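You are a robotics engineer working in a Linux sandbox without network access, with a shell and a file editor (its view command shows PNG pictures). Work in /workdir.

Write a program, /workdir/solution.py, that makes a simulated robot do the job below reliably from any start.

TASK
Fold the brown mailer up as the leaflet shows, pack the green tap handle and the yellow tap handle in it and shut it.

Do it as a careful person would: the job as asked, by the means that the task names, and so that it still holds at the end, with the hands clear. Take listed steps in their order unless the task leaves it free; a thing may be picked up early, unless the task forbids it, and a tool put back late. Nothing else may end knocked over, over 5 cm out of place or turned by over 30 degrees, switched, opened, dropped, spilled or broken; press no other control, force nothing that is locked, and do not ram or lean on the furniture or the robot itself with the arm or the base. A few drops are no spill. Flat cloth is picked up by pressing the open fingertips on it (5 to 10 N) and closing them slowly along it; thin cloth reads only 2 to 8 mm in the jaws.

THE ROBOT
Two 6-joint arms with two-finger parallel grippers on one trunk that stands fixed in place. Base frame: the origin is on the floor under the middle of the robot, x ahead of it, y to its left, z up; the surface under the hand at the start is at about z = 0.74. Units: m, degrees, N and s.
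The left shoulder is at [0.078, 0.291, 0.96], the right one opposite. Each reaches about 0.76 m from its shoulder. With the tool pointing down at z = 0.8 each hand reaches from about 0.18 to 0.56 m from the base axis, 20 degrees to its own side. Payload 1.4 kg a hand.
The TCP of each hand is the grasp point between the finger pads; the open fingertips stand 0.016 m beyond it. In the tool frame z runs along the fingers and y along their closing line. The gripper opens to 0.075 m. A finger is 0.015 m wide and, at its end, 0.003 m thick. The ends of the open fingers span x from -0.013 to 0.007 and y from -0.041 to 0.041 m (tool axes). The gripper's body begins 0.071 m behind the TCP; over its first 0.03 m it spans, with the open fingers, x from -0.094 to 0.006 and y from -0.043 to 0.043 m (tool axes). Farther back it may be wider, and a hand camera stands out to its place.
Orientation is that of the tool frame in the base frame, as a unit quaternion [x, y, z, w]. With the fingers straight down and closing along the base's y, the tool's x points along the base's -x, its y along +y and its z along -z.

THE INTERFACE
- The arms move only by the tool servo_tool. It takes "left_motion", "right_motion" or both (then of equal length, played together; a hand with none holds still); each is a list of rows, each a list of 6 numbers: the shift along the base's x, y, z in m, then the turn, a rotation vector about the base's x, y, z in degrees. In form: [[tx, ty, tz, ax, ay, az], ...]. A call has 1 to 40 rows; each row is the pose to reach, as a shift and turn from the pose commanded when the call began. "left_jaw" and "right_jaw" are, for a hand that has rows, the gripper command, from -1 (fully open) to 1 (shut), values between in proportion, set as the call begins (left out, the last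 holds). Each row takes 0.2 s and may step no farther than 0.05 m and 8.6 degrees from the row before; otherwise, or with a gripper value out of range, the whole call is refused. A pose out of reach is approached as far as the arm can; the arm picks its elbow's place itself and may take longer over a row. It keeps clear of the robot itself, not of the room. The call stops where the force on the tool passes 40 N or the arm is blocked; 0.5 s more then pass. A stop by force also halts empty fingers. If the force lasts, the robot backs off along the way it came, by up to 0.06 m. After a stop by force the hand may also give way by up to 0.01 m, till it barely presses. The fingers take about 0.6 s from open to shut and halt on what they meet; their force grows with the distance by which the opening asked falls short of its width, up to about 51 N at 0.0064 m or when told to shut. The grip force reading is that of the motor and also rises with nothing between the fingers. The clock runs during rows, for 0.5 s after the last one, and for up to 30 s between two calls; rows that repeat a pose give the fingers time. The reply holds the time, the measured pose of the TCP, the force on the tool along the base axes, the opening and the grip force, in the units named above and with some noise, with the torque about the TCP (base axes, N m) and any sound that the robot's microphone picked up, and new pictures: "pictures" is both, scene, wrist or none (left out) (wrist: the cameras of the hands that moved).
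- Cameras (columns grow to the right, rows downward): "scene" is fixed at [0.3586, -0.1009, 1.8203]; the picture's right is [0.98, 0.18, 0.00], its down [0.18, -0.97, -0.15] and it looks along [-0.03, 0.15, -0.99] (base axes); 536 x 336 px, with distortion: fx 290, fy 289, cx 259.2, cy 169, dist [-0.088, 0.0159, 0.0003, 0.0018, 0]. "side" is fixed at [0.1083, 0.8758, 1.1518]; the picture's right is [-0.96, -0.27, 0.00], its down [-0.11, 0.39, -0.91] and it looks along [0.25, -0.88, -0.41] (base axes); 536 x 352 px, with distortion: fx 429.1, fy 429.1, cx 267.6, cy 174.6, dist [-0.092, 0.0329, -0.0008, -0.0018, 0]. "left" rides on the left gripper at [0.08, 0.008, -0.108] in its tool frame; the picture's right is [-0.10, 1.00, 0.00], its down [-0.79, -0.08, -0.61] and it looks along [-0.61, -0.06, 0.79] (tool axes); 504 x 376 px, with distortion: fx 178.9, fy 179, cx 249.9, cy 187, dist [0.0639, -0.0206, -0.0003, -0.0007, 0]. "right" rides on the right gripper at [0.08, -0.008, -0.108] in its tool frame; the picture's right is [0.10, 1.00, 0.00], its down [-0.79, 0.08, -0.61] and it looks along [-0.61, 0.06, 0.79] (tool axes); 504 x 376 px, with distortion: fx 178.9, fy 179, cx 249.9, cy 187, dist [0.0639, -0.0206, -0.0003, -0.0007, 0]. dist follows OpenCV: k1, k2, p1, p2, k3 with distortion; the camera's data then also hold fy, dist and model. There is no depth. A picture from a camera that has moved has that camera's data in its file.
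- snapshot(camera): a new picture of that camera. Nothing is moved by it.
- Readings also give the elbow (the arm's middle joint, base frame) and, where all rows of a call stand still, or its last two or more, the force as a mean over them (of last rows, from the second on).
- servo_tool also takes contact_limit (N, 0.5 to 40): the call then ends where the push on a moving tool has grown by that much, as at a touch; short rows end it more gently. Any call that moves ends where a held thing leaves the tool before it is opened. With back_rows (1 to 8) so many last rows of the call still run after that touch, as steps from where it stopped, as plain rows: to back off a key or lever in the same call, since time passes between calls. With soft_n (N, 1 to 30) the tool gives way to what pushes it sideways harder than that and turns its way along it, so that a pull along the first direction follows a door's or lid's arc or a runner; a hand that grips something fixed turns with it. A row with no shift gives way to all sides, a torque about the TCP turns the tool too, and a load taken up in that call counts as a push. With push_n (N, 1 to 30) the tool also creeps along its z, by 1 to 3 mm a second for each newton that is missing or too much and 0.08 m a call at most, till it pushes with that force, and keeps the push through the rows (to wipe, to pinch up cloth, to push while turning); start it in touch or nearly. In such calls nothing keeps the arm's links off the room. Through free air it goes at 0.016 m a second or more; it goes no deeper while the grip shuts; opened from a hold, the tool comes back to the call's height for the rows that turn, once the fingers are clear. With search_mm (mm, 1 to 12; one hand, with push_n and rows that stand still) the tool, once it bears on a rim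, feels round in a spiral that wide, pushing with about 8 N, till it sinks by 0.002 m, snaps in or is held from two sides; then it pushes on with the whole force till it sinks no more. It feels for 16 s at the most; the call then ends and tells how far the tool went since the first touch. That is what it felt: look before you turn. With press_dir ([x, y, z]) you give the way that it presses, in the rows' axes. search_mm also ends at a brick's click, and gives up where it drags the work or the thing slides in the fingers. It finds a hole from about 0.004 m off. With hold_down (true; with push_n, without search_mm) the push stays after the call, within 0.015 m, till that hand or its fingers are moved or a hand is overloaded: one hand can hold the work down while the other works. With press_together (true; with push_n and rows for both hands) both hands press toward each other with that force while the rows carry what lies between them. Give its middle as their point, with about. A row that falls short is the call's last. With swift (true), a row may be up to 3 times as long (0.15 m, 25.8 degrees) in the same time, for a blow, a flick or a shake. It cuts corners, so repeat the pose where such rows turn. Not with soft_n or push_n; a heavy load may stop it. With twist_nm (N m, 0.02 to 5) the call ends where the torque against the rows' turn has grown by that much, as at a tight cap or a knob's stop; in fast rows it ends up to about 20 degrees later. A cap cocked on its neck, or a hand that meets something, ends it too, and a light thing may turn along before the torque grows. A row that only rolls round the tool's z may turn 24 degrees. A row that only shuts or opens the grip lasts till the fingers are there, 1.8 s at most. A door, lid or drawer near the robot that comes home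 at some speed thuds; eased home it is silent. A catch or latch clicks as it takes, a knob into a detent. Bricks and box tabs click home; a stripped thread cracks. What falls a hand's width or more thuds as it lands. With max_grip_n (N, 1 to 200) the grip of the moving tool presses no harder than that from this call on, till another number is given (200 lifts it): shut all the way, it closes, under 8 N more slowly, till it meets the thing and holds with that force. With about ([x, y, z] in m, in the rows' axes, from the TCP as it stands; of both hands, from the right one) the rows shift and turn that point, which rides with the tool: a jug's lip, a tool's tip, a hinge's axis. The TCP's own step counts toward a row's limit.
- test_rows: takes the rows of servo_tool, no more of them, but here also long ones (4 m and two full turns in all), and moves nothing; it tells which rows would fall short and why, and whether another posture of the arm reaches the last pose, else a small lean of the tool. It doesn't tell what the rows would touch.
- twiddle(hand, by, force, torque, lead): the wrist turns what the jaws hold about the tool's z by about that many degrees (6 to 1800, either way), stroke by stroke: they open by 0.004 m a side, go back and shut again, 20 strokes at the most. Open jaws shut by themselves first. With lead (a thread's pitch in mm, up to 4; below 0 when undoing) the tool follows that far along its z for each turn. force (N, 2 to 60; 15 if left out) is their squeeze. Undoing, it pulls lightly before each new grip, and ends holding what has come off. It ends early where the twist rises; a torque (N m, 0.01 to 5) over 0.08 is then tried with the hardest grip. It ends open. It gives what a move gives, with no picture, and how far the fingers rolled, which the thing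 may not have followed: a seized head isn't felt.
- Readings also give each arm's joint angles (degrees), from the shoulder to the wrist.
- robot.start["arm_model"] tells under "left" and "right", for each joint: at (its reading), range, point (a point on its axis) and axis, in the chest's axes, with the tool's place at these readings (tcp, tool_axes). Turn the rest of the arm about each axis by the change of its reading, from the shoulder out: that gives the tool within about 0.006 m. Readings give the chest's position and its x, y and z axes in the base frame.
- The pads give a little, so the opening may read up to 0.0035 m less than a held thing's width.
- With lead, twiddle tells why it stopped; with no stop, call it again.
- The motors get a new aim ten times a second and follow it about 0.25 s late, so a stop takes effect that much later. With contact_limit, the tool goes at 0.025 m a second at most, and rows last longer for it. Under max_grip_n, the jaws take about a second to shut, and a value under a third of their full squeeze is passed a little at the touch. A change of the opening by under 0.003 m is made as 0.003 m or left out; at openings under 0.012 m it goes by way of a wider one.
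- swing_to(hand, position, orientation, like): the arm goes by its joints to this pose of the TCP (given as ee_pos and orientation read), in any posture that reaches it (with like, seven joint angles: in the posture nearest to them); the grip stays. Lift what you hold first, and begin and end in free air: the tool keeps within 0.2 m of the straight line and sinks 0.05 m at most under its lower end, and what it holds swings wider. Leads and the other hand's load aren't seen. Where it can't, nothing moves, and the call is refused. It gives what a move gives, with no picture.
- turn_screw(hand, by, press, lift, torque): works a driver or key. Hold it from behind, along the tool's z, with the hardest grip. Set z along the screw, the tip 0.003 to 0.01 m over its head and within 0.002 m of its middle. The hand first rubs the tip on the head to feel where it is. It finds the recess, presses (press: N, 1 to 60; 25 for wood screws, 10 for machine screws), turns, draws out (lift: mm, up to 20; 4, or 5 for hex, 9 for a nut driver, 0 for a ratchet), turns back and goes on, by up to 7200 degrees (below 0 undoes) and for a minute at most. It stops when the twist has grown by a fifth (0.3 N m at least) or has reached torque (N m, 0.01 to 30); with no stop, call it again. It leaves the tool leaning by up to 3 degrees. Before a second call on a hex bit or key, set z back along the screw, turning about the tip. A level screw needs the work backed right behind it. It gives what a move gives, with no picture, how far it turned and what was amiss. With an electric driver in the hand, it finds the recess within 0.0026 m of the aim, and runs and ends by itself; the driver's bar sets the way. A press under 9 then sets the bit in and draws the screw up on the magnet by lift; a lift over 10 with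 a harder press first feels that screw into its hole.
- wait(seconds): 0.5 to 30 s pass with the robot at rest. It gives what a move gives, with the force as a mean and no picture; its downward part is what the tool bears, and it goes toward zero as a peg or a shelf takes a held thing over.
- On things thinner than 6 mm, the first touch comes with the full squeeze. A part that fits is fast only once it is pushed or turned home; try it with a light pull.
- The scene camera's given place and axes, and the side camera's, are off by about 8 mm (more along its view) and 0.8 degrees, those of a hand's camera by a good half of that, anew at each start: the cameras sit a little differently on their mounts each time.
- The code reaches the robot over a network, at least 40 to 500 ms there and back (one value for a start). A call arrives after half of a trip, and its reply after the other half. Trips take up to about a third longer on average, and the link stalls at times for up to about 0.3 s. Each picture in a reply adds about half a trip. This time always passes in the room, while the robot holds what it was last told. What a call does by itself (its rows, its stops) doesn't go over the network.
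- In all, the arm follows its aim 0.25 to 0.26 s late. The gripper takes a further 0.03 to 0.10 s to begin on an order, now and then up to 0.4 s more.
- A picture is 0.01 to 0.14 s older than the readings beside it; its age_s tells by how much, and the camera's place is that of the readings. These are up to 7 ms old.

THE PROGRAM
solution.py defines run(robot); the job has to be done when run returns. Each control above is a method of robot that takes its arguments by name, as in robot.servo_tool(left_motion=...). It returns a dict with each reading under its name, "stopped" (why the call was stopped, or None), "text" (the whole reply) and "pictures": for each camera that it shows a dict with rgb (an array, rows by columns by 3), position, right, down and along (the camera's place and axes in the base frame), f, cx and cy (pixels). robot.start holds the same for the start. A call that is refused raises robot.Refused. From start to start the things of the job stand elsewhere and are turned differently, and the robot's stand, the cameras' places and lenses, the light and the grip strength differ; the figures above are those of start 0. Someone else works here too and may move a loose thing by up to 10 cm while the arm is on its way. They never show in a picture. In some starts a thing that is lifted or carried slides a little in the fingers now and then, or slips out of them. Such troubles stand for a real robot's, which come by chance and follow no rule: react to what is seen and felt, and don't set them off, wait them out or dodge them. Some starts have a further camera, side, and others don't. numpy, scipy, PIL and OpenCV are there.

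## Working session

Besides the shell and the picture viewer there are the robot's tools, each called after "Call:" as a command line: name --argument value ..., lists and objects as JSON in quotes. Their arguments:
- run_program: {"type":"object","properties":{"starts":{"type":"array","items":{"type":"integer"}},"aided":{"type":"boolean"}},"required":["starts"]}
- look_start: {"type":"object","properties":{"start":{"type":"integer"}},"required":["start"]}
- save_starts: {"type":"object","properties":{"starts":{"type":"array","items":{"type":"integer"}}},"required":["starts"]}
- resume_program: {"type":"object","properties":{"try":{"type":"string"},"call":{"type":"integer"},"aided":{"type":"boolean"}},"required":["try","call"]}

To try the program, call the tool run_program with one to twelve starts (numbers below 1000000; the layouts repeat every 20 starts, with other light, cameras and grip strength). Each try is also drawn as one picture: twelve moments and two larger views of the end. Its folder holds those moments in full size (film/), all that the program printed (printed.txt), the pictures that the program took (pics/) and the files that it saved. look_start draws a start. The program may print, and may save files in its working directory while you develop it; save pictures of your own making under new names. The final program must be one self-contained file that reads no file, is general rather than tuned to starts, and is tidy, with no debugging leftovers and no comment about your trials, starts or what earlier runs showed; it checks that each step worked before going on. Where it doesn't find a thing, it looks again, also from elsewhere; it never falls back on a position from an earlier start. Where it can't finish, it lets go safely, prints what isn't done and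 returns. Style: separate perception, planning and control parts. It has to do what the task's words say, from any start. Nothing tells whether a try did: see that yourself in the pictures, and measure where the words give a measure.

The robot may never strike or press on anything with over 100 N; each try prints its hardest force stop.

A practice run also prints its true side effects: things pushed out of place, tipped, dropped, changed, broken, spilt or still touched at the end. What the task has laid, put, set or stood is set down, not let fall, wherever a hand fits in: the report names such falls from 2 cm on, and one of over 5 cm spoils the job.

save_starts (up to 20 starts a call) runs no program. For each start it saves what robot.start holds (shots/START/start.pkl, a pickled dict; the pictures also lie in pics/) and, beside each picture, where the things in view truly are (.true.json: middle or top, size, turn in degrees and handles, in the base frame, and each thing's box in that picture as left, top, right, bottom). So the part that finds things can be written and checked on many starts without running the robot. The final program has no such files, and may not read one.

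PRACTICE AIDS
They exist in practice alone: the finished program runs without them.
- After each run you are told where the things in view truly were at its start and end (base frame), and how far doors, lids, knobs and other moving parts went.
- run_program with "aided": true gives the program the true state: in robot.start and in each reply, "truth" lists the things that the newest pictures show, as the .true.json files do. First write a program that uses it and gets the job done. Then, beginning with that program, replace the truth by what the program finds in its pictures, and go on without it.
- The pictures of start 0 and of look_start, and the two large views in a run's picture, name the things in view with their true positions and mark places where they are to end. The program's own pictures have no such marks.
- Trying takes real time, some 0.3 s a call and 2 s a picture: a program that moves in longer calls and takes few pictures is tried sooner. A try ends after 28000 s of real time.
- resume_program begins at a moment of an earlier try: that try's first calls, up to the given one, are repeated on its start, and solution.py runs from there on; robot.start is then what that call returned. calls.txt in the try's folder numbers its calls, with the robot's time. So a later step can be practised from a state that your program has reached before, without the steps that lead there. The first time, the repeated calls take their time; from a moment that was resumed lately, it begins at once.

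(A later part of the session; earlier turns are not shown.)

```bash
cd /workdir; ls; ls dev src runs | head -150; wc -l src/* dev/lab.py dev/lib.py
```

```text
dev
mk.sh
pics
runs
shots
solution.py
src
start0
tab.py
v
dev:
a1.py
a2.py
a3.py
a4.py
a5.py
a6.py
a7.py
a8.py
base.py
cal4.pkl
cal_0.3145_0.1058_178.900.pkl
cal_0.3406_0.2032_178.900.pkl
d1.py
d2.py
d3.py
d4.py
d5.py
design.py
dry.py
e1.py
e10.py
e11.py
e12.py
e13.py
e14.py
e15.py
e16.py
e17.py
e18.py
e19.py
e2.py
e20.py
e21.py
e22.py
e23.py
e24.py
e3.py
e4.py
e5.py
e6.py
e7.py
e8.py
e9.py
fit0.py
grid.py
kin0.py
l.py
lab.py
lib.py
lib0.py
rect.py
sheet.py
top.py

runs:
002_start0
003_start0
004_start0
005_start3
006_start3
007_start3
008_start3
009_start2
010_start3
011_start3
012_start4
013_start3
014_start3
015_start3
016_start3
017_start14
018_start14
019_start14
020_start14
021_start14
022_start14
023_start14
024_start14
025_start14
026_start14
027_start14
028_start14
029_start3
030_start3
031_start3
032_start14
032_start29
032_start50
033_start3
034_start3
035_start3
036_start3
037_start3
038_start3
039_start3
040_start3
041_start3
042_start3
043_start3
044_start3
045_start3
046_start3
047_start3
048_start3
049_start3
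050_start3
051_start3
052_start3
053_start3

src:
10_geometry.py
20_kinematics.py
30_perception.py
35_calibration.py
40_planning.py
50_control.py
  155 src/10_geometry.py
  129 src/20_kinematics.py
  177 src/30_perception.py
   27 src/35_calibration.py
   79 src/40_planning.py
  188 src/50_control.py
  217 dev/lab.py
   64 dev/lib.py
 1036 total
```

```bash
cd /workdir; cat src/10_geometry.py src/20_kinematics.py
```

```text
from functools import lru_cache

import cv2
import numpy as np
from scipy.ndimage import gaussian_filter1d, map_coordinates
from scipy.optimize import least_squares
from scipy.spatial import cKDTree


class Trouble(Exception):
    """A step cannot be done or did not work."""


# ======================================================================================
# Geometry: lengths in mm, angles in degrees, poses as 4 x 4 matrices
# ======================================================================================

HANDS = ("left", "right")
SIDE = {"left": 1, "right": -1}
OTHER = {"left": "right", "right": "left"}
TABLE_Z = 740.0


def sin(angle):
    return np.sin(np.radians(angle))


def cos(angle):
    return np.cos(np.radians(angle))


def wrap(angle):
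    return (angle + 180.0) % 360.0 - 180.0


def unit(v):
    v = np.asarray(v, float)
    return v / (np.linalg.norm(v, axis=-1, keepdims=True) + 1e-12)


def rotation(vector):
    """Rotation matrix of a rotation vector."""
    return cv2.Rodrigues(np.radians(np.asarray(vector, float)))[0]


def rotation_vector(matrix):
    m = matrix[:3, :3]
    v = np.array([m[2, 1] - m[1, 2], m[0, 2] - m[2, 0], m[1, 0] - m[0, 1]]) / 2
    s, c = np.linalg.norm(v), (np.trace(m) - 1) / 2
    if c < -0.99:
        return np.degrees(cv2.Rodrigues(np.ascontiguousarray(m))[0].ravel())
    return np.degrees(v * (np.arctan2(s, c) / s if s > 1e-9 else 1.0))


def pose(matrix=None, position=(0, 0, 0)):
    t = np.eye(4)
    if matrix is not None:
        t[:3, :3] = matrix
    t[:3, 3] = position
    return t


def planar(x, y, yaw, z=TABLE_Z):
    return pose(rotation([0, 0, yaw]), (x, y, z))


def yaw_of(t):
    return np.degrees(np.arctan2(t[1, 0], t[0, 0]))


def turn_about(point, vector):
    r = rotation(vector)
    return pose(r, point - r @ point)


def inverse(t):
    return pose(t[:3, :3].T, -t[:3, :3].T @ t[:3, 3])


def carry(t, points):
    return np.asarray(points, float) @ t[:3, :3].T + t[:3, 3]


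def axes(z, x):
    """Tool axes with the fingers along z and the flat side of the fingers toward x."""
    z = unit(z)
    x = unit(np.asarray(x, float) - z * np.dot(x, z))
    return np.stack([x, np.cross(z, x), z], axis=1)


# ======================================================================================
# The mailer. Its frame: origin on the table under the middle of the floor panel,
# x toward the lid, y along the long side, z up.
# ======================================================================================

CARD = 3.0
FRONT_X, BACK_X, LID_X, TUCK_X, BLANK_END = -51.5, 51.5, 112.6, 212.2, 266.5
EAR_Y, WING_Y, OUTER_Y, TOP_Y, INNER_Y, RIM_Y = 99.9, 91.9, 103.3, 164.3, 171.1, 230.0
FRONT_EDGE = -113.0
CUT, FOLD = True, False


def mailer_panels():
    """name: (parent, point on the crease, axis of the crease, outline), parents first."""
    def whole(half, closing):
        back = [(x, -y, half[i - 1][2] if i else closing) for i, (x, y, _) in enumerate(half)]
        return half + back[::-1]

    panels = {
        "floor": (None, None, None, whole([(FRONT_X, OUTER_Y, FOLD), (BACK_X, OUTER_Y, FOLD)], FOLD)),
        "front": ("floor", (FRONT_X, 0), (0, 1), whole(
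            [(-102.5, 2, CUT), (-104, 5.5, CUT), (-107.5, 9.3, CUT), (FRONT_EDGE, 11, CUT),
             (FRONT_EDGE, EAR_Y, FOLD), (FRONT_X, EAR_Y, FOLD)], CUT)),
        "back": ("floor", (BACK_X, 0), (0, -1), whole([(BACK_X, EAR_Y, FOLD), (LID_X, EAR_Y, FOLD)], FOLD)),
        "lid": ("back", (LID_X, 0), (0, -1), whole([(LID_X, WING_Y, FOLD), (TUCK_X, WING_Y, FOLD)], FOLD)),
        "tuck": ("lid", (TUCK_X, 0), (0, -1), whole(
            [(TUCK_X, 88.5, CUT), (248, 88.5, CUT), (256, 85, CUT), (263, 78, CUT), (BLANK_END, 68, CUT)], FOLD)),
    }
    sided = {
        "front ear": ("front", EAR_Y, [(-111.5, EAR_Y, CUT), (-111, 123, CUT), (-96, 146, CUT), (-58, 146, CUT),
                                       (-55, 143, CUT), (-55, EAR_Y, FOLD)]),
        "back ear": ("back", EAR_Y, [(55, EAR_Y, CUT), (55, 143, CUT), (58, 146, CUT), (95, 146, CUT),
                                     (109.5, 124, CUT), (110.5, EAR_Y, FOLD)]),
        "wing": ("lid", WING_Y, [(115, WING_Y, CUT), (116, 101, CUT), (120, 112, CUT), (127, 122, CUT),
                                 (137, 131, CUT), (147, 138, CUT), (157, 144, CUT), (187, 144, CUT),
                                 (205.5, WING_Y, FOLD)]),
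        "outer": ("floor", OUTER_Y, [(-52.5, OUTER_Y, CUT), (-52.5, TOP_Y, FOLD), (52.5, TOP_Y, CUT),
                                     (52.5, OUTER_Y, FOLD)]),
        "top": ("outer", TOP_Y, [(-48.5, TOP_Y, CUT), (-48.3, INNER_Y, FOLD), (48.3, INNER_Y, CUT),
                                 (48.5, TOP_Y, FOLD)]),
        "inner": ("top", INNER_Y, [(-48.3, INNER_Y, CUT), (-46, RIM_Y, CUT), (-10, RIM_Y, CUT), (-9, 233.5, CUT),
                                   (9, 233.5, CUT), (10, RIM_Y, CUT), (46, RIM_Y, CUT), (48.3, INNER_Y, FOLD)]),
    }
    for hand, s in SIDE.items():
        for name, (parent, y, outline) in sided.items():
            parent = parent if parent in panels else f"{hand} {parent}"
            panels[f"{hand} {name}"] = (parent, (0, s * y), (s, 0), [(u, s * v, cut) for u, v, cut in outline])
    return panels


PANELS = mailer_panels()


def panel_poses(folds):
    """Where each panel is in the mailer's frame, as a move from its place in the flat blank."""
    poses = {}
    for name, (parent, point, axis, _) in PANELS.items():
        if parent is None:
            poses[name] = np.eye(4)
        else:
            poses[name] = poses[parent] @ turn_about(np.array([*point, CARD / 2]),
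                                                     np.array([*axis, 0.0]) * folds.get(name, 0.0))
    return poses


# ======================================================================================
# Kinematics
# ======================================================================================

JOINTS = [0, 1, 3, 4, 5, 6]
TIP_Z = 16.0
JAW_SPAN = 75.0


class Chain:
    """An arm's kinematics, from the model that the robot gives of itself."""

    def __init__(self, model, chest):
        self.rest = np.array(model["at"])[JOINTS]
        self.limits = np.array(model["range"])[JOINTS]
        self.points = carry(chest, np.array(model["point"])[JOINTS] * 1000)
        self.axes = unit(np.array(model["axis"])[JOINTS]) @ chest[:3, :3].T
        x, _, z = model["tool_axes"]
        self.tool = chest @ pose(axes(z, x), np.array(model["tcp"]) * 1000)

    def joints(self, q):
        """The tool's pose, and a point on each joint's axis and that axis."""
        r, t = np.eye(3), np.zeros(3)
        points, directions = np.empty((6, 3)), np.empty((6, 3))
        for i in range(6):
            points[i], directions[i] = r @ self.points[i] + t, r @ self.axes[i]
            r = r @ rotation(self.axes[i] * (q[i] - self.rest[i]))
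            t = points[i] - r @ self.points[i]
        return pose(r, t) @ self.tool, points, directions

    def forward(self, q):
        return self.joints(q)[0]

    def jacobian(self, q, point=(0, 0, 0)):
        """Shift (mm) of a point of the tool and turn (radians) for a radian of each joint."""
        tool, points, directions = self.joints(q)
        return tool, np.vstack([np.cross(directions, carry(tool, point) - points).T, directions.T])

    def weight(self, q):
        """Roughly the torque (N mm) that the arm's weight puts on each joint."""
        tool, points, directions = self.joints(q)
        middles = np.array([(points[1] + points[2]) / 2, (points[2] + points[3]) / 2, points[4],
                            carry(tool, (-30, 0, -100))])
        borne = np.arange(6)[:, None] <= [1, 2, 3, 5]
        return (np.cross(directions[:, None], middles - points[:, None])[..., 2] * borne) @ [-13.7, -9.8, -4.9, -7.8]

    def solve(self, target, seed):
        """Joint angles near the seed that give this pose, or None."""
        q = np.array(seed, float)
        weight = np.array([1, 1, 1, 200, 200, 200.0])
        for _ in range(40):
            tool, jacobian = self.jacobian(q)
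            error = weight * np.r_[target[:3, 3] - tool[:3, 3],
                                   np.radians(rotation_vector(target[:3, :3] @ tool[:3, :3].T))]
            if np.abs(error).max() < 0.01:
                return q
            a = jacobian * weight[:, None]
            step = np.degrees(np.linalg.solve(a.T @ a + np.eye(6), a.T @ error))
            q += step * min(1.0, 20.0 / np.abs(step).max())
        return None

    def margin(self, q):
        """Degrees that are left to the nearest joint limit."""
        return min((q - self.limits[:, 0]).min(), (self.limits[:, 1] - q).min())


def box_points(low, high, spacing=10.0):
    """Points on the faces of a box."""
    ticks = [np.linspace(a, b, max(2, int(round((b - a) / spacing)) + 1)) for a, b in zip(low, high)]
    grid = np.stack(np.meshgrid(*ticks), axis=-1).reshape(-1, 3)
    return grid[((grid == low) | (grid == high)).any(axis=1)]


def finger_points(opening):
    """Points on both fingers, in the tool's frame."""
    profile = np.array([(16, -4, 2.3), (0, -19, 4.9), (-10, -29, 6.8), (-30, -50, 14), (-40, -68, 18.5),
                        (-50, -94, 23), (-58, -94, 24)])
    points = []
    for z in np.r_[np.arange(16, -10, -3.0), np.arange(-10, -59, -6.0)]:
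        heel, thick = (np.interp(-z, -profile[:, 0], profile[:, k]) for k in (1, 2))
        for x in np.linspace(heel, 7, int((7 - heel) / (3 if z > -10 else 7)) + 2):
            points += [(x, s * (opening / 2 + t), z) for s in (1, -1) for t in (0, thick)]
    return np.array(points)


@lru_cache
def hand_cloud(opening):
    """Points on the gripper with its motors and camera, in the tool's frame."""
    angles, heights = np.meshgrid(np.arange(0, 360, 20), np.arange(-190, -85, 10))
    motors = np.stack([-44 + 30 * cos(angles), 30 * sin(angles), heights], axis=-1).reshape(-1, 3)
    return np.vstack([finger_points(opening), box_points((-94, -43, -88), (6, 43, -58)), motors,
                      box_points((-10, -12, -122), (70, 12, -106)), box_points((68, -20, -122), (94, 20, -95))])


def link_balls(chain, q):
    """Middles and radii of balls that cover the arm's links and wrist motors."""
    _, points, directions = chain.joints(q)
    middles = [*np.linspace(points[1], points[2], 8), *np.linspace(points[2], points[3], 10),
               points[3] + 15 * directions[3], points[3] - 15 * directions[3],
               *(points[4] + reach * directions[4] for reach in (-40, -15, 10, 32))]
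    return np.array(middles), np.array([45.0] * 8 + [40.0] * 12 + [38.0] * 4)


class Shape:
    """What an arm fills of the room at some joint angles."""

    def __init__(self, chain, q, opening):
        self.hand = carry(chain.forward(q), hand_cloud(int(round(opening / 5)) * 5))
        self.middles, self.radii = link_balls(chain, q)

    def gap(self, other):
        tree = cKDTree(other.hand)
        return min(tree.query(self.hand, distance_upper_bound=60)[0].min(),
                   (tree.query(self.middles)[0] - self.radii).min(),
                   (cKDTree(self.hand).query(other.middles)[0] - other.radii).min(),
                   (np.linalg.norm(self.middles[:, None] - other.middles, axis=2)
                    - self.radii[:, None] - other.radii).min())

    def gap_to(self, distance):
        """The gap to a thing, given the function for the distance of points from it."""
        return min(distance(self.hand).min(), (distance(self.middles[8:]) - self.radii[8:]).min())


def trunk_distance(points):
    """Distance from the space that the robot keeps free before its trunk."""
    beyond = np.stack([points[:, 0] - 165.0, points[:, 2] - 915.0, np.abs(points[:, 1]) - 450.0], axis=1)
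    return np.linalg.norm(np.maximum(beyond, 0), axis=1) + np.minimum(beyond.max(axis=1), 0)
```

```bash
cd /workdir; cat src/30_perception.py src/35_calibration.py src/40_planning.py
```

```text
# ======================================================================================
# Perception
# ======================================================================================

class View:
    """One picture, with its lens and the pose (camera to base frame) at which it is taken to be."""

    def __init__(self, name, picture):
        self.name = name
        self.rgb = np.asarray(picture["rgb"], np.float32)
        self.focal = np.array([picture["f"], picture.get("fy", picture["f"])])
        self.centre = np.array([picture["cx"], picture["cy"]])
        self.dist = np.array(picture.get("dist", np.zeros(5)), float)
        self.given = pose(axes(picture["along"], picture["right"]), np.array(picture["position"]) * 1000)
        self.pose = self.given
        self.grey = self.rgb.mean(axis=2)
        self.warmth = self.rgb[..., 0] - self.rgb[..., 2]
        self.joints = None
        self.opening = None

    def pixels(self, local):
        """Pixels of points given in the camera's frame."""
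        xy = local[..., :2] / np.maximum(local[..., 2:], 1.0)
        x, y = xy[..., 0], xy[..., 1]
        r2 = np.minimum(x * x + y * y, 3.5)
        k1, k2, p1, p2, k3 = self.dist
        bent = xy * (1 + r2 * (k1 + r2 * (k2 + r2 * k3)))[..., None]
        bent += np.stack([2 * p1 * x * y + p2 * (r2 + 2 * x * x), p1 * (r2 + 2 * y * y) + 2 * p2 * x * y], -1)
        return bent * self.focal + self.centre

    def project(self, points):
        return self.pixels(carry(inverse(self.pose), points))

    def on_plane(self, pixels, z):
        """Where the rays through these pixels meet a level plane."""
        matrix = np.array([[self.focal[0], 0, self.centre[0]], [0, self.focal[1], self.centre[1]], [0, 0, 1]])
        xy = cv2.undistortPoints(np.asarray(pixels, float).reshape(-1, 1, 2), matrix, self.dist)[:, 0]
        rays = np.c_[xy, np.ones(len(xy))] @ self.pose[:3, :3].T
        return self.pose[:3, 3] + rays * ((z - self.pose[2, 3]) / rays[:, 2])[:, None]


def sample(image, pixels):
    return map_coordinates(image, [pixels[..., 1], pixels[..., 0]], order=1, cval=np.nan)


def strongest(response, offsets):
    """Offset, to a fraction of a step, and height of the peak in each row."""
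    response = np.nan_to_num(response)
    rows = np.arange(len(response))
    k = response[:, 1:-1].argmax(axis=1) + 1
    a, b, c = response[rows, k - 1], response[rows, k], response[rows, k + 1]
    shift = np.clip(0.5 * (a - c) / np.minimum(a - 2 * b + c, -1e-9), -1, 1)
    return offsets[k] + shift * (offsets[1] - offsets[0]), b, k


def image_normals(view, local, along, outward):
    """Pixels of edge points given in the camera's frame, and the edges' outward normals there."""
    uv = view.pixels(local)
    normals = unit((view.pixels(local + along) - uv)[:, ::-1] * [1, -1])
    return uv, normals * np.sign(((view.pixels(local + outward) - uv) * normals).sum(axis=1))[:, None]


def blank_outline(spacing=4.0):
    """Points on the top face's outline of the flat blank, with outward normals; slits are left out."""
    points, normals = [], []
    for _, _, _, outline in PANELS.values():
        corners = np.array([c[:2] for c in outline], float)
        turn = np.sign(cv2.contourArea(corners.astype(np.float32), oriented=True))
        for a, b, (_, _, cut) in zip(corners, np.roll(corners, -1, axis=0), outline):
            length = np.linalg.norm(b - a)
            if cut and length > 5:
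                count = max(1, int(length / spacing))
                points += [a + (b - a) * (k + 0.5) / count for k in range(count)]
                normals += [turn * np.array([b[1] - a[1], a[0] - b[0]]) / length] * count
    points, normals = np.array(points), np.array(normals)
    free = ~on_blank(points + 4.5 * normals)
    return np.c_[points[free], np.full(free.sum(), CARD)], np.c_[normals[free], np.zeros(free.sum())]


def blank_mask():
    """The flat blank at a pixel a mm, its origin at MASK_ORIGIN."""
    mask = np.zeros((2 * MASK_ORIGIN, 2 * MASK_ORIGIN), np.uint8)
    for _, _, _, outline in PANELS.values():
        cv2.fillPoly(mask, [np.int32(np.round([np.add(c[:2], MASK_ORIGIN) for c in outline]))], 1)
    return mask


def on_blank(points):
    ij = np.clip(np.round(points[..., :2]).astype(int) + MASK_ORIGIN, 0, 2 * MASK_ORIGIN - 1)
    return BLANK_MASK[ij[..., 1], ij[..., 0]] > 0


MASK_ORIGIN = 320
BLANK_MASK = blank_mask()
OUTLINE, OUTLINE_NORMALS = blank_outline()


def find_outline(view, blank_to_camera, reach):
    """Where the card's colour ends near each point of the flat blank's outline: points, pixels, normals."""
    local, turn = carry(blank_to_camera, OUTLINE), blank_to_camera[:3, :3].T
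    uv, normals = image_normals(view, local, np.cross(OUTLINE_NORMALS, [0, 0, 1]) @ turn, OUTLINE_NORMALS @ turn)
    offsets = np.arange(-reach - 4, reach + 4.01, 0.5)
    line = uv[:, None] + normals[:, None] * offsets[:, None]
    warmth, grey = sample(view.warmth, line), sample(view.grey, line)
    fall = -gaussian_filter1d(np.nan_to_num(warmth), 2, axis=1, order=1)[:, 7:-7]
    offset, strength, k = strongest(fall, offsets[7:-7])
    rows = np.arange(len(uv))
    inside, outside = grey[rows, k], grey[rows, k + 14]
    good = (strength > 0.016 * inside) & (outside > 0.55 * inside) & np.isfinite(grey).all(axis=1) & (local[:, 2] > 30)
    if view.joints is not None:
        good &= uv[:, 1] < view.centre[1] + 70
    return OUTLINE[good], (uv + normals * offset[:, None])[good], normals[good]


SIGHT_PIVOT = np.array([0, 0, 150.0])
ARM_NOISE = np.array([0.25, 0.25, 0.25, 0.8, 0.8, 0.8])


def pose_error(t):
    """A small move in a camera's frame, as a turn about and a shift of a point near the fingertips."""
    return np.r_[rotation_vector(t), carry(t, SIGHT_PIVOT) - SIGHT_PIVOT]


def align_blank(view, blank_to_camera):
    """The flat blank's pose in a camera's frame, from a guess; its weight, and how many edge points fit."""
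    x = np.zeros(6)

    def moved(x):
        return pose(None, x[3:]) @ turn_about(SIGHT_PIVOT, x[:3]) @ blank_to_camera

    for reach in (20, 14, 8, 4, 2, 2):
        points, pixels, normals = find_outline(view, moved(x), reach)
        fit = least_squares(lambda x: np.r_[((view.pixels(carry(moved(x), points)) - pixels) * normals).sum(axis=1),
                                            x[:3] / 12, x[3:] / 33], x, loss="cauchy", f_scale=reach / 6)
        x = fit.x
    covariance = np.linalg.inv(fit.jac.T @ fit.jac + 1e-4 * np.eye(6)) + np.diag(ARM_NOISE ** 2)
    return moved(x), np.linalg.inv(np.linalg.cholesky(covariance)), int((np.abs(fit.fun[:-6]) < 0.8).sum())


FINGER_EDGES = (((7, 2.6, 13), (7, 4.85, 0), (0, 1, 0)), ((7, 4.8, 0), (7, 6.3, -9), (0, 1, 0)),
                ((7, 7.5, -13), (7, 19.6, -42), (0, 1, 0)), ((-6.8, 0.3, 15.8), (-30.6, 0.3, -17.4), (0, -1, 0)))


def finger_edges(opening):
    """Points, directions and outward normals of the fingers' outlines as the hand's camera sees them."""
    points, along, outward = [], [], []
    for s in (1, -1):
        flip = np.array([1, s, 1])
        for a, b, out in FINGER_EDGES:
            a, b = ((np.array(p) + [0, opening / 2, 0]) * flip for p in (a, b))
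            for share in np.linspace(0.05, 0.95, 8):
                points.append(a + (b - a) * share)
                along.append(unit(b - a))
                outward.append(np.array(out) * flip)
    return np.array(points), np.array(along), np.array(outward, float)


def find_fingers(views, mount):
    """How far a hand's camera sits from its given place, from the outline of the fingers in its pictures."""
    view = views[0]
    bright = np.log(np.max([v.rgb.max(axis=2) for v in views], axis=0) + 10)
    points, along, outward = finger_edges(np.median([v.opening for v in views]))
    shift = np.zeros(3)
    for reach in (12, 8, 4, 2):
        to_camera = inverse(pose(None, shift) @ mount)
        turn = to_camera[:3, :3].T
        uv, normals = image_normals(view, carry(to_camera, points), along @ turn, outward @ turn)
        offsets = np.arange(-reach - 3, reach + 3.01, 0.5)
        profile = np.exp(sample(bright, uv[:, None] + normals[:, None] * offsets[:, None]))
        offset, _, _ = strongest(gaussian_filter1d(profile, 2, axis=1, order=1)[:, 5:-5], offsets[5:-5])
        pixels = uv + normals * offset[:, None]
        fit = least_squares(lambda x: np.r_[((view.pixels(carry(inverse(pose(None, x) @ mount), points)) - pixels)
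                                             * normals).sum(axis=1), x / 10], shift, loss="cauchy", f_scale=reach / 5)
        shift = fit.x
    return shift


def calibrate(arms, sightings, fingers, blank):
    """Joint offsets and camera mounts of both arms, and the blank's pose, from the hands' views of it.

    A sighting is a hand, its joint readings, the blank's pose in its camera and the weight of that pose.
    """
    spread = np.r_[np.tile(np.r_[[3.0] * 6, [4.0] * 3, [0.3] * 3], 2), [30.0] * 3]

    def unpack(x):
        parts = dict(zip(HANDS, (x[:12], x[12:24])))
        mounts = {hand: shifted(arms[hand].mount, p[6:9]) @ pose(rotation(p[9:])) for hand, p in parts.items()}
        return parts, mounts, blank @ planar(*x[24:], z=0)

    def residuals(x):
        parts, mounts, place = unpack(x)
        out = [x / spread] + [(parts[hand][6:9] - fingers[hand]) / 1.0 for hand in HANDS]
        for hand, joints, seen, weight in sightings:
            camera = arms[hand].chain.forward(joints + parts[hand][:6]) @ mounts[hand]
            out.append(weight @ pose_error(inverse(camera) @ place @ inverse(seen)))
        return np.concatenate(out)

    fit = least_squares(residuals, np.zeros(27), loss="soft_l1")
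    fit = least_squares(residuals, fit.x, loss="cauchy", f_scale=2.0)
    parts, mounts, place = unpack(fit.x)
    misfits = np.sqrt((fit.fun[33:].reshape(-1, 6) ** 2).mean(axis=1))
    return {hand: p[:6] for hand, p in parts.items()}, mounts, place, misfits


# ======================================================================================
# Planning
# ======================================================================================

TIP = np.array([0.0, 0.0, TIP_Z])


class Step:
    """A pose of the tool, and the force with which the fingertips are to push there."""

    def __init__(self, tool, push=(0, 0, 0)):
        self.pose = tool
        self.push = np.asarray(push, float)


def placed(matrix, position, point=TIP):
    """The pose of a tool with these axes that has one of its points at a position."""
    return pose(matrix, np.asarray(position, float) - matrix @ point)


def shifted(t, shift):
    return pose(None, shift) @ t


def row_count(a, b, speed, spin, point=TIP):
    shift = np.linalg.norm(carry(b, point) - carry(a, point))
    turn = np.linalg.norm(rotation_vector(b[:3, :3] @ a[:3, :3].T))
    return max(1, int(np.ceil(max(shift / speed, turn / spin) - 1e-6)))


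def subdivide(start, path, speed, spin):
    """The path in steps of one row, with the fingertips on straight lines."""
    steps = []
    for end in path:
        end = end if isinstance(end, Step) else Step(end)
        count = max(row_count(start.pose, end.pose, speed, spin),
                    int(np.ceil(np.linalg.norm(end.push - start.push) / 3 - 1e-6)))
        a, b = carry(start.pose, TIP), carry(end.pose, TIP)
        turn = rotation_vector(end.pose[:3, :3] @ start.pose[:3, :3].T)
        for share in np.arange(1, count + 1) / count:
            steps.append(Step(placed(rotation(turn * share) @ start.pose[:3, :3], a + (b - a) * share),
                              start.push + (end.push - start.push) * share))
        start = end
    return steps


# Hand poses at the mailer are planned for the left hand and mirrored for the right one.
MIRROR = np.diag([1.0, -1.0, 1.0, 1.0])
DOWN = np.diag([-1.0, 1.0, -1.0])
UP = np.array([0.0, 0.0, 1.0])


def leaning(out, back=0.0, spin=0.0):
    """Axes of a tool that points down, is spun (90 puts its camera outboard) and leans outward and to the lid."""
    return rotation([-out, back, 0]) @ rotation([0, 0, -spin]) @ DOWN


def touching(lean, point, direction=-UP, force=0.0, clear=0.0):
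    """The step at which shut fingers push on a surface at this point, or stand clear of it."""
    matrix, direction = leaning(*lean), unit(direction)
    lead = np.abs(direction @ matrix[:, :2]) @ [5.5, 2.3] + clear
    return Step(placed(matrix, point - direction * lead, (1.5, 0, TIP_Z)), direction * force)


def pushing(panel, folds, place, lean, force=0.0, clear=0.0):
    """The step at which shut fingers push on a panel's outer face, at a place of the flat blank."""
    t = panel_poses(folds)[panel]
    return touching(lean, carry(t, [*place, 0]), t[:3, 2], force, clear)


def between(keys, spacing):
    """Rows of numbers, filled in evenly so that the first column changes by no more than the spacing."""
    keys = np.array(keys, float)
    rows = [keys[0]]
    for a, b in zip(keys, keys[1:]):
        rows += list(np.linspace(a, b, int(np.ceil(abs(b[0] - a[0]) / spacing + 1e-6)) + 1)[1:])
    return rows
```

```bash
cd /workdir; cat src/50_control.py dev/lib.py; cat mk.sh
```

```text
# ======================================================================================
# Control
# ======================================================================================

FRICTION_LAG = np.array([0.48, 0.5, 0.6, 0.85, 0.85, 0.85])
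LAG_PER_TORQUE = np.array([0.1, 0.125, 0.09, 0.25, 1.2, 0.0]) / 1000
UNBORNE_WEIGHT = 0.03
JOINT_STIFFNESS = np.array([70.0, 70.0, 70.0, 20.0, 20.0, 10.0]) * 1000
ROW_SHIFT, ROW_TURN, MOST_ROWS = 48.0, 8.3, 40


def read_pose(reply, hand):
    x, y, z, w = unit(reply[f"{hand}_orientation"])
    v = np.array([x, y, z])
    matrix = (w * w - v @ v) * np.eye(3) + 2 * np.outer(v, v) + 2 * w * np.cross(np.eye(3), v)
    return pose(matrix, np.array(reply[f"{hand}_ee_pos"]) * 1000)


class Arm:
    """One arm: its readings, its errors as far as they are known, and what it was last told."""

    def __init__(self, name, start):
        self.name = name
        chest = pose(np.array(start["chest axes"]).T, np.array(start["chest position"]) * 1000)
        self.chain = Chain(start["arm_model"][name], chest)
        self.offsets = np.zeros(6)
        self.mount = self.given_mount = inverse(read_pose(start, name)) @ View(name, start["pictures"][name]).given
        self.lags = np.array([FRICTION_LAG, FRICTION_LAG])
        self.read(start)
        self.give_in()

    def read(self, reply):
        coarse = np.array(reply[f"{self.name}_joint angles"])[JOINTS]
        fine = self.chain.solve(read_pose(reply, self.name), coarse)
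        self.q = coarse if fine is None or np.abs(fine - coarse).max() > 1 else fine
        self.opening = reply[f"{self.name}_gripper_width"] * 1000
        self.force = np.array(reply[f"{self.name}_wrist_force"])

    def give_in(self):
        """The robot has taken the measured pose as its command."""
        self.aim, self.goal, self.push = self.q.copy(), self.q.copy(), np.zeros(3)

    @property
    def pose(self):
        return self.chain.forward(self.q + self.offsets)

    @property
    def target(self):
        return self.chain.forward(self.goal + self.offsets)

    @property
    def miss(self):
        """From where the fingertips are to where they are meant to be."""
        return carry(self.target, TIP) - carry(self.pose, TIP)

    def trace(self, steps):
        """Joint readings that put the true tool at each step's pose."""
        goals, q = [], self.goal + self.offsets
        for step in steps:
            q = self.chain.solve(step.pose, q)
            if q is None or self.chain.margin(q - self.offsets) < 1.5:
                raise Trouble(f"the {self.name} arm cannot reach a pose that it needs")
            goals.append(q - self.offsets)
        return np.array(goals)

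    def bend(self, q, push):
        """How far the soft joints must be commanded beyond their place to push with this force,
        and by how much more their friction then makes them trail."""
        torque, weight = self.chain.jacobian(q, TIP)[1][:3].T @ push, self.chain.weight(q)
        return (np.degrees((torque - UNBORNE_WEIGHT * weight) / JOINT_STIFFNESS),
                LAG_PER_TORQUE * np.abs(torque - weight))

    def push_for(self, shift):
        """The force with which the soft joints resist this shift of the fingertips."""
        jacobian = self.chain.jacobian(self.q, TIP)[1][:3]
        return np.linalg.solve(jacobian / JOINT_STIFFNESS @ jacobian.T, shift)

    def lead(self, goals, steps, linger):
        """Commands for the rows: ahead of the goal by the friction's lag while a joint moves."""
        aims, bend = [], self.bend(self.goal, self.push)[0]
        was = self.goal if np.any(self.push) else self.q
        for goal, step in zip(goals, steps):
            before, (bend, lag) = bend, self.bend(goal, step.push)
            way = np.clip((goal - was) / 0.04 + np.clip((bend - before) / 0.1, -1, 1), -1, 1)
            aims.append(goal + bend + way * (lag + np.where(way > 0, *self.lags)))
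            was = goal
        aims += [aims[-1]] * linger + [was + bend]
        limits = self.chain.limits
        return np.clip(aims, limits[:, 0] + 0.3, limits[:, 1] - 0.3), way

    def learn(self, way):
        """After a move through free air, what is left of each joint's error is a lag misjudged."""
        for j in np.flatnonzero(np.abs(way) == 1):
            row = 0 if way[j] > 0 else 1
            self.lags[row, j] += 0.5 * np.clip((self.goal[j] - self.q[j]) * way[j], -0.4, 0.4)


class Rig:
    """Both arms and the cameras."""

    def __init__(self, robot):
        self.robot = robot
        self.reply = robot.start
        self.clicks = 0
        self.arms = {hand: Arm(hand, robot.start) for hand in HANDS}

    def call(self, control, **arguments):
        self.reply = getattr(self.robot, control)(**arguments)
        self.clicks += "click" in self.reply["text"]
        for arm in self.arms.values():
            arm.read(self.reply)
        return self.reply

    def look(self, camera):
        self.shot = self.robot.snapshot(camera=camera)
        view = View(camera, self.shot["pictures"][camera])
        if camera in self.arms:
            arm = self.arms[camera]
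            view.joints = arm.chain.solve(view.given @ inverse(arm.given_mount), arm.q)
            view.opening, view.pose = arm.opening, arm.chain.forward(view.joints + arm.offsets) @ arm.mount
        return view

    def move(self, paths, speed=30.0, spin=6.0, jaws=None, linger=1, free=False, **options):
        """Takes the hands along their paths of steps together; speed and spin are for one row."""
        steps = {hand: subdivide(Step(self.arms[hand].target, self.arms[hand].push), path, speed, spin)
                 for hand, path in paths.items()}
        count = max(map(len, steps.values()))
        aims, goals, ways = {}, {}, {}
        for hand, own in steps.items():
            arm = self.arms[hand]
            goals[hand] = arm.trace(own)
            aims[hand], ways[hand] = arm.lead(goals[hand], own, linger + count - len(own))
        for hand, opening in (jaws or {}).items():
            options[f"{hand}_jaw"] = float(np.clip(1 - 2 * opening / JAW_SPAN, -1, 1))
        self.play(aims, options)
        for hand, own in steps.items():
            arm = self.arms[hand]
            arm.goal, arm.push = goals[hand][-1], own[-1].push
            if free:
                arm.learn(ways[hand])

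    def play(self, aims, options):
        rows = [{hand: self.arms[hand].aim for hand in aims}]
        for i in range(len(next(iter(aims.values())))):
            last = rows[-1]
            parts = max(row_count(*map(self.arms[hand].chain.forward, (last[hand], aims[hand][i])),
                                  ROW_SHIFT, ROW_TURN, (0, 0, 0)) for hand in aims)
            rows += [{hand: last[hand] + (aims[hand][i] - last[hand]) * (k + 1) / parts for hand in aims}
                     for k in range(parts)]
        for first in range(1, len(rows), MOST_ROWS):
            chunk = rows[first:first + MOST_ROWS]
            for hand in aims:
                arm = self.arms[hand]
                origin = arm.chain.forward(arm.aim)
                options[f"{hand}_motion"] = [
                    [*(t[:3, 3] - origin[:3, 3]) / 1000, *rotation_vector(t[:3, :3] @ origin[:3, :3].T)]
                    for t in (arm.chain.forward(row[hand]) for row in chunk)]
                arm.aim = chunk[-1][hand]
            reply = self.call("servo_tool", **options)
            if reply["stopped"] or "out of reach" in reply["text"]:
                print([l for l in reply["text"].split("\n") if "reach" in l])
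                for hand in aims:
                    self.arms[hand].give_in()
                raise Trouble(f"a move ended early: {reply['stopped'] or 'out of reach'}")

    def follow(self, hand, path, speed=5.0, most=8.0, rows=2):
        """Takes a hand along a path against a load, pushing harder, up to a limit, wherever it falls behind."""
        arm = self.arms[hand]
        steps, extra = subdivide(Step(arm.target, arm.push), path, speed, 6.0), np.zeros(3)
        for first in range(0, len(steps), rows):
            self.move({hand: [Step(step.pose, step.push + extra) for step in steps[first:first + rows]]})
            extra += 0.8 * arm.push_for(arm.miss)
            extra *= min(1.0, most / (np.linalg.norm(extra) + 1e-9))

    def settle(self, *hands, within=0.7):
        """Nudges hands that are in free air until they are where they are meant to be."""
        for _ in range(3):
            off = [hand for hand in hands if np.linalg.norm(self.arms[hand].miss) > within]
            if not off:
                return
            self.move({hand: [Step(self.arms[hand].target)] for hand in off}, linger=2, free=True)

    def grip(self, hand, opening, **options):
        """Opens or shuts the fingers while the arm holds still."""
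        self.call("servo_tool", **{f"{hand}_motion": [[0.0] * 6] * 2,
                                   f"{hand}_jaw": float(np.clip(1 - 2 * opening / JAW_SPAN, -1, 1))}, **options)


import pickle, os, time
np.set_printoptions(precision=2,suppress=True,linewidth=200)
def truth(r):
    return {t['name'].replace('brown mailer ',''):t for t in r.get('truth',[])}
AB={'back wall':'B','front wall':'F','lid':'lid','tuck flap':'tuck'}
for s_,S_ in(('left','L'),('right','R')):
    AB.update({s_+' back ear':S_+'be',s_+' front ear':S_+'fe',s_+' outer wall':S_+'o',s_+' wall top':S_+'t',s_+' inner wall':S_+'i',s_+' lid wing':S_+'w'})
def angles(r):
    T=truth(r); m=T.get('brown mailer')
    s=' '.join(f"{AB[k]}={T[k]['now']:.0f}" for k in AB if k in T and abs(T[k]['now'])>0.6)
    return s+(f" M={np.round(np.array(m['centre'])*1000,1).tolist()},{m['yaw']+90:.1f},t{m['tilt']}" if m else '')
def true_frame(r):
    m=truth(r)['brown mailer']; return planar(m['centre'][0]*1000,m['centre'][1]*1000,m['yaw']+90)
DOWN=np.diag([-1.,1,-1])
def Rx(a): return rotation([a,0,0])
def Ry(a): return rotation([0,a,0])
def Rz(a): return rotation([0,0,a])
def show(rig,label,cam='side'):
    rig.look(cam)
    print(label,'|',angles(rig.shot),'|',' '.join(f"{h[0]}:miss{np.round(a.miss,1).tolist()} F{np.round(a.force).astype(int).tolist()}" for h,a in rig.arms.items()))
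def start_key(robot):
    return '%.4f_%.4f'%tuple(robot.start['left_ee_pos'][:2])+'_%.3f'%robot.start['pictures']['left']['f']
def dev_calibrate(rig,robot,n=10):
    M=true_frame(robot.start); f='/workdir/dev/cal_%s.pkl'%start_key(robot)
    home={h:M@placed(DOWN,[-30,SIDE[h]*330,130]) for h in HANDS}
    rig.move({h:[home[h]] for h in HANDS},free=True)
    if os.path.exists(f):
        off,mounts,place,lags=pickle.load(open(f,'rb'))
    else:
        rng=np.random.default_rng(1); S=[];fing={}
        for h,s in SIDE.items():
            arm=rig.arms[h];V=[]
            while len(V)<n:
                R=rotation(np.r_[rng.uniform(-35,35,2),0])@Rz(s*rng.uniform(-120,20))@DOWN
                t=M@placed(R,[rng.uniform(250,450)-M[0,3],s*rng.uniform(-10,170),rng.uniform(50,130)])
                cam,heel=carry(t,[[80,0,-108],[-95,0,-50]])
                if min(cam[2],heel[2])<790 or cam[0]<200: continue
                try:
                    g=arm.trace(subdivide(Step(arm.target),[t],30,6)+subdivide(Step(t),[home[h]],30,6))
                    if min(arm.chain.margin(q) for q in g)<5: continue
                except Trouble: continue
                rig.move({h:[t]},free=True); print(h,'miss',arm.miss,arm.goal-arm.q)
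                v=rig.look(h);V.append(v);seen,w,cnt=align_blank(v,inverse(v.pose)@M)
                if cnt>60: S.append((h,v.joints,seen,w))
            fing[h]=find_fingers(V,arm.mount); print(h,'lags',arm.lags,'fingers',fing[h])
            rig.move({h:[home[h]]},free=True)
        off,mounts,place,mis=calibrate(rig.arms,S,fing,M); print(off,mis,'place',(inverse(M)@place)[:3,3],yaw_of(inverse(M)@place))
        for h in HANDS: print(h,(mounts[h]-rig.arms[h].mount)[:3,3])
        lags={h:rig.arms[h].lags for h in HANDS}
        pickle.dump((off,mounts,place,lags),open('cal_%s.pkl'%start_key(robot),'wb'))
    for h in HANDS: a=rig.arms[h];a.offsets=off[h];a.mount=mounts[h]
    return place
def overlay(v,M,name,folds={},scale=2):
    im=cv2.resize(np.uint8(v.rgb[...,::-1]),None,fx=scale,fy=scale,interpolation=cv2.INTER_CUBIC)
    for k,t in panel_poses(folds).items():
        c=np.array([[*p[:2],CARD] for p in PANELS[k][3]]);c=np.vstack([c,c[:1]])
        pts=np.vstack([np.linspace(a,b,max(2,int(np.linalg.norm(a-b)/3))) for a,b in zip(c,c[1:])])
        w=carry(M@t,pts);w=w[carry(inverse(v.pose),w)[:,2]>20]
        for p in (v.project(w)+0.5)*scale-0.5: cv2.circle(im,(int(round(p[0])),int(round(p[1]))),0,(255,255,0))
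    cv2.imwrite(name+'.png',im)
def seen_tip(rig,h,M,pt=TIP,name=None):
    v=rig.look(h);seen,w,n=align_blank(v,inverse(v.pose)@M)
    if name: overlay(v,M,name)
    return carry(inverse(seen)@inverse(rig.arms[h].mount),pt),carry(inverse(M)@rig.arms[h].pose,pt),n
#!/bin/bash
cd /workdir; cat src/[1-5]*.py dev/lib.py "$@" > solution.py; cp runs/*/cal_*.pkl dev/ 2>/dev/null; python3 -c "import ast;ast.parse(open('solution.py').read())"
```

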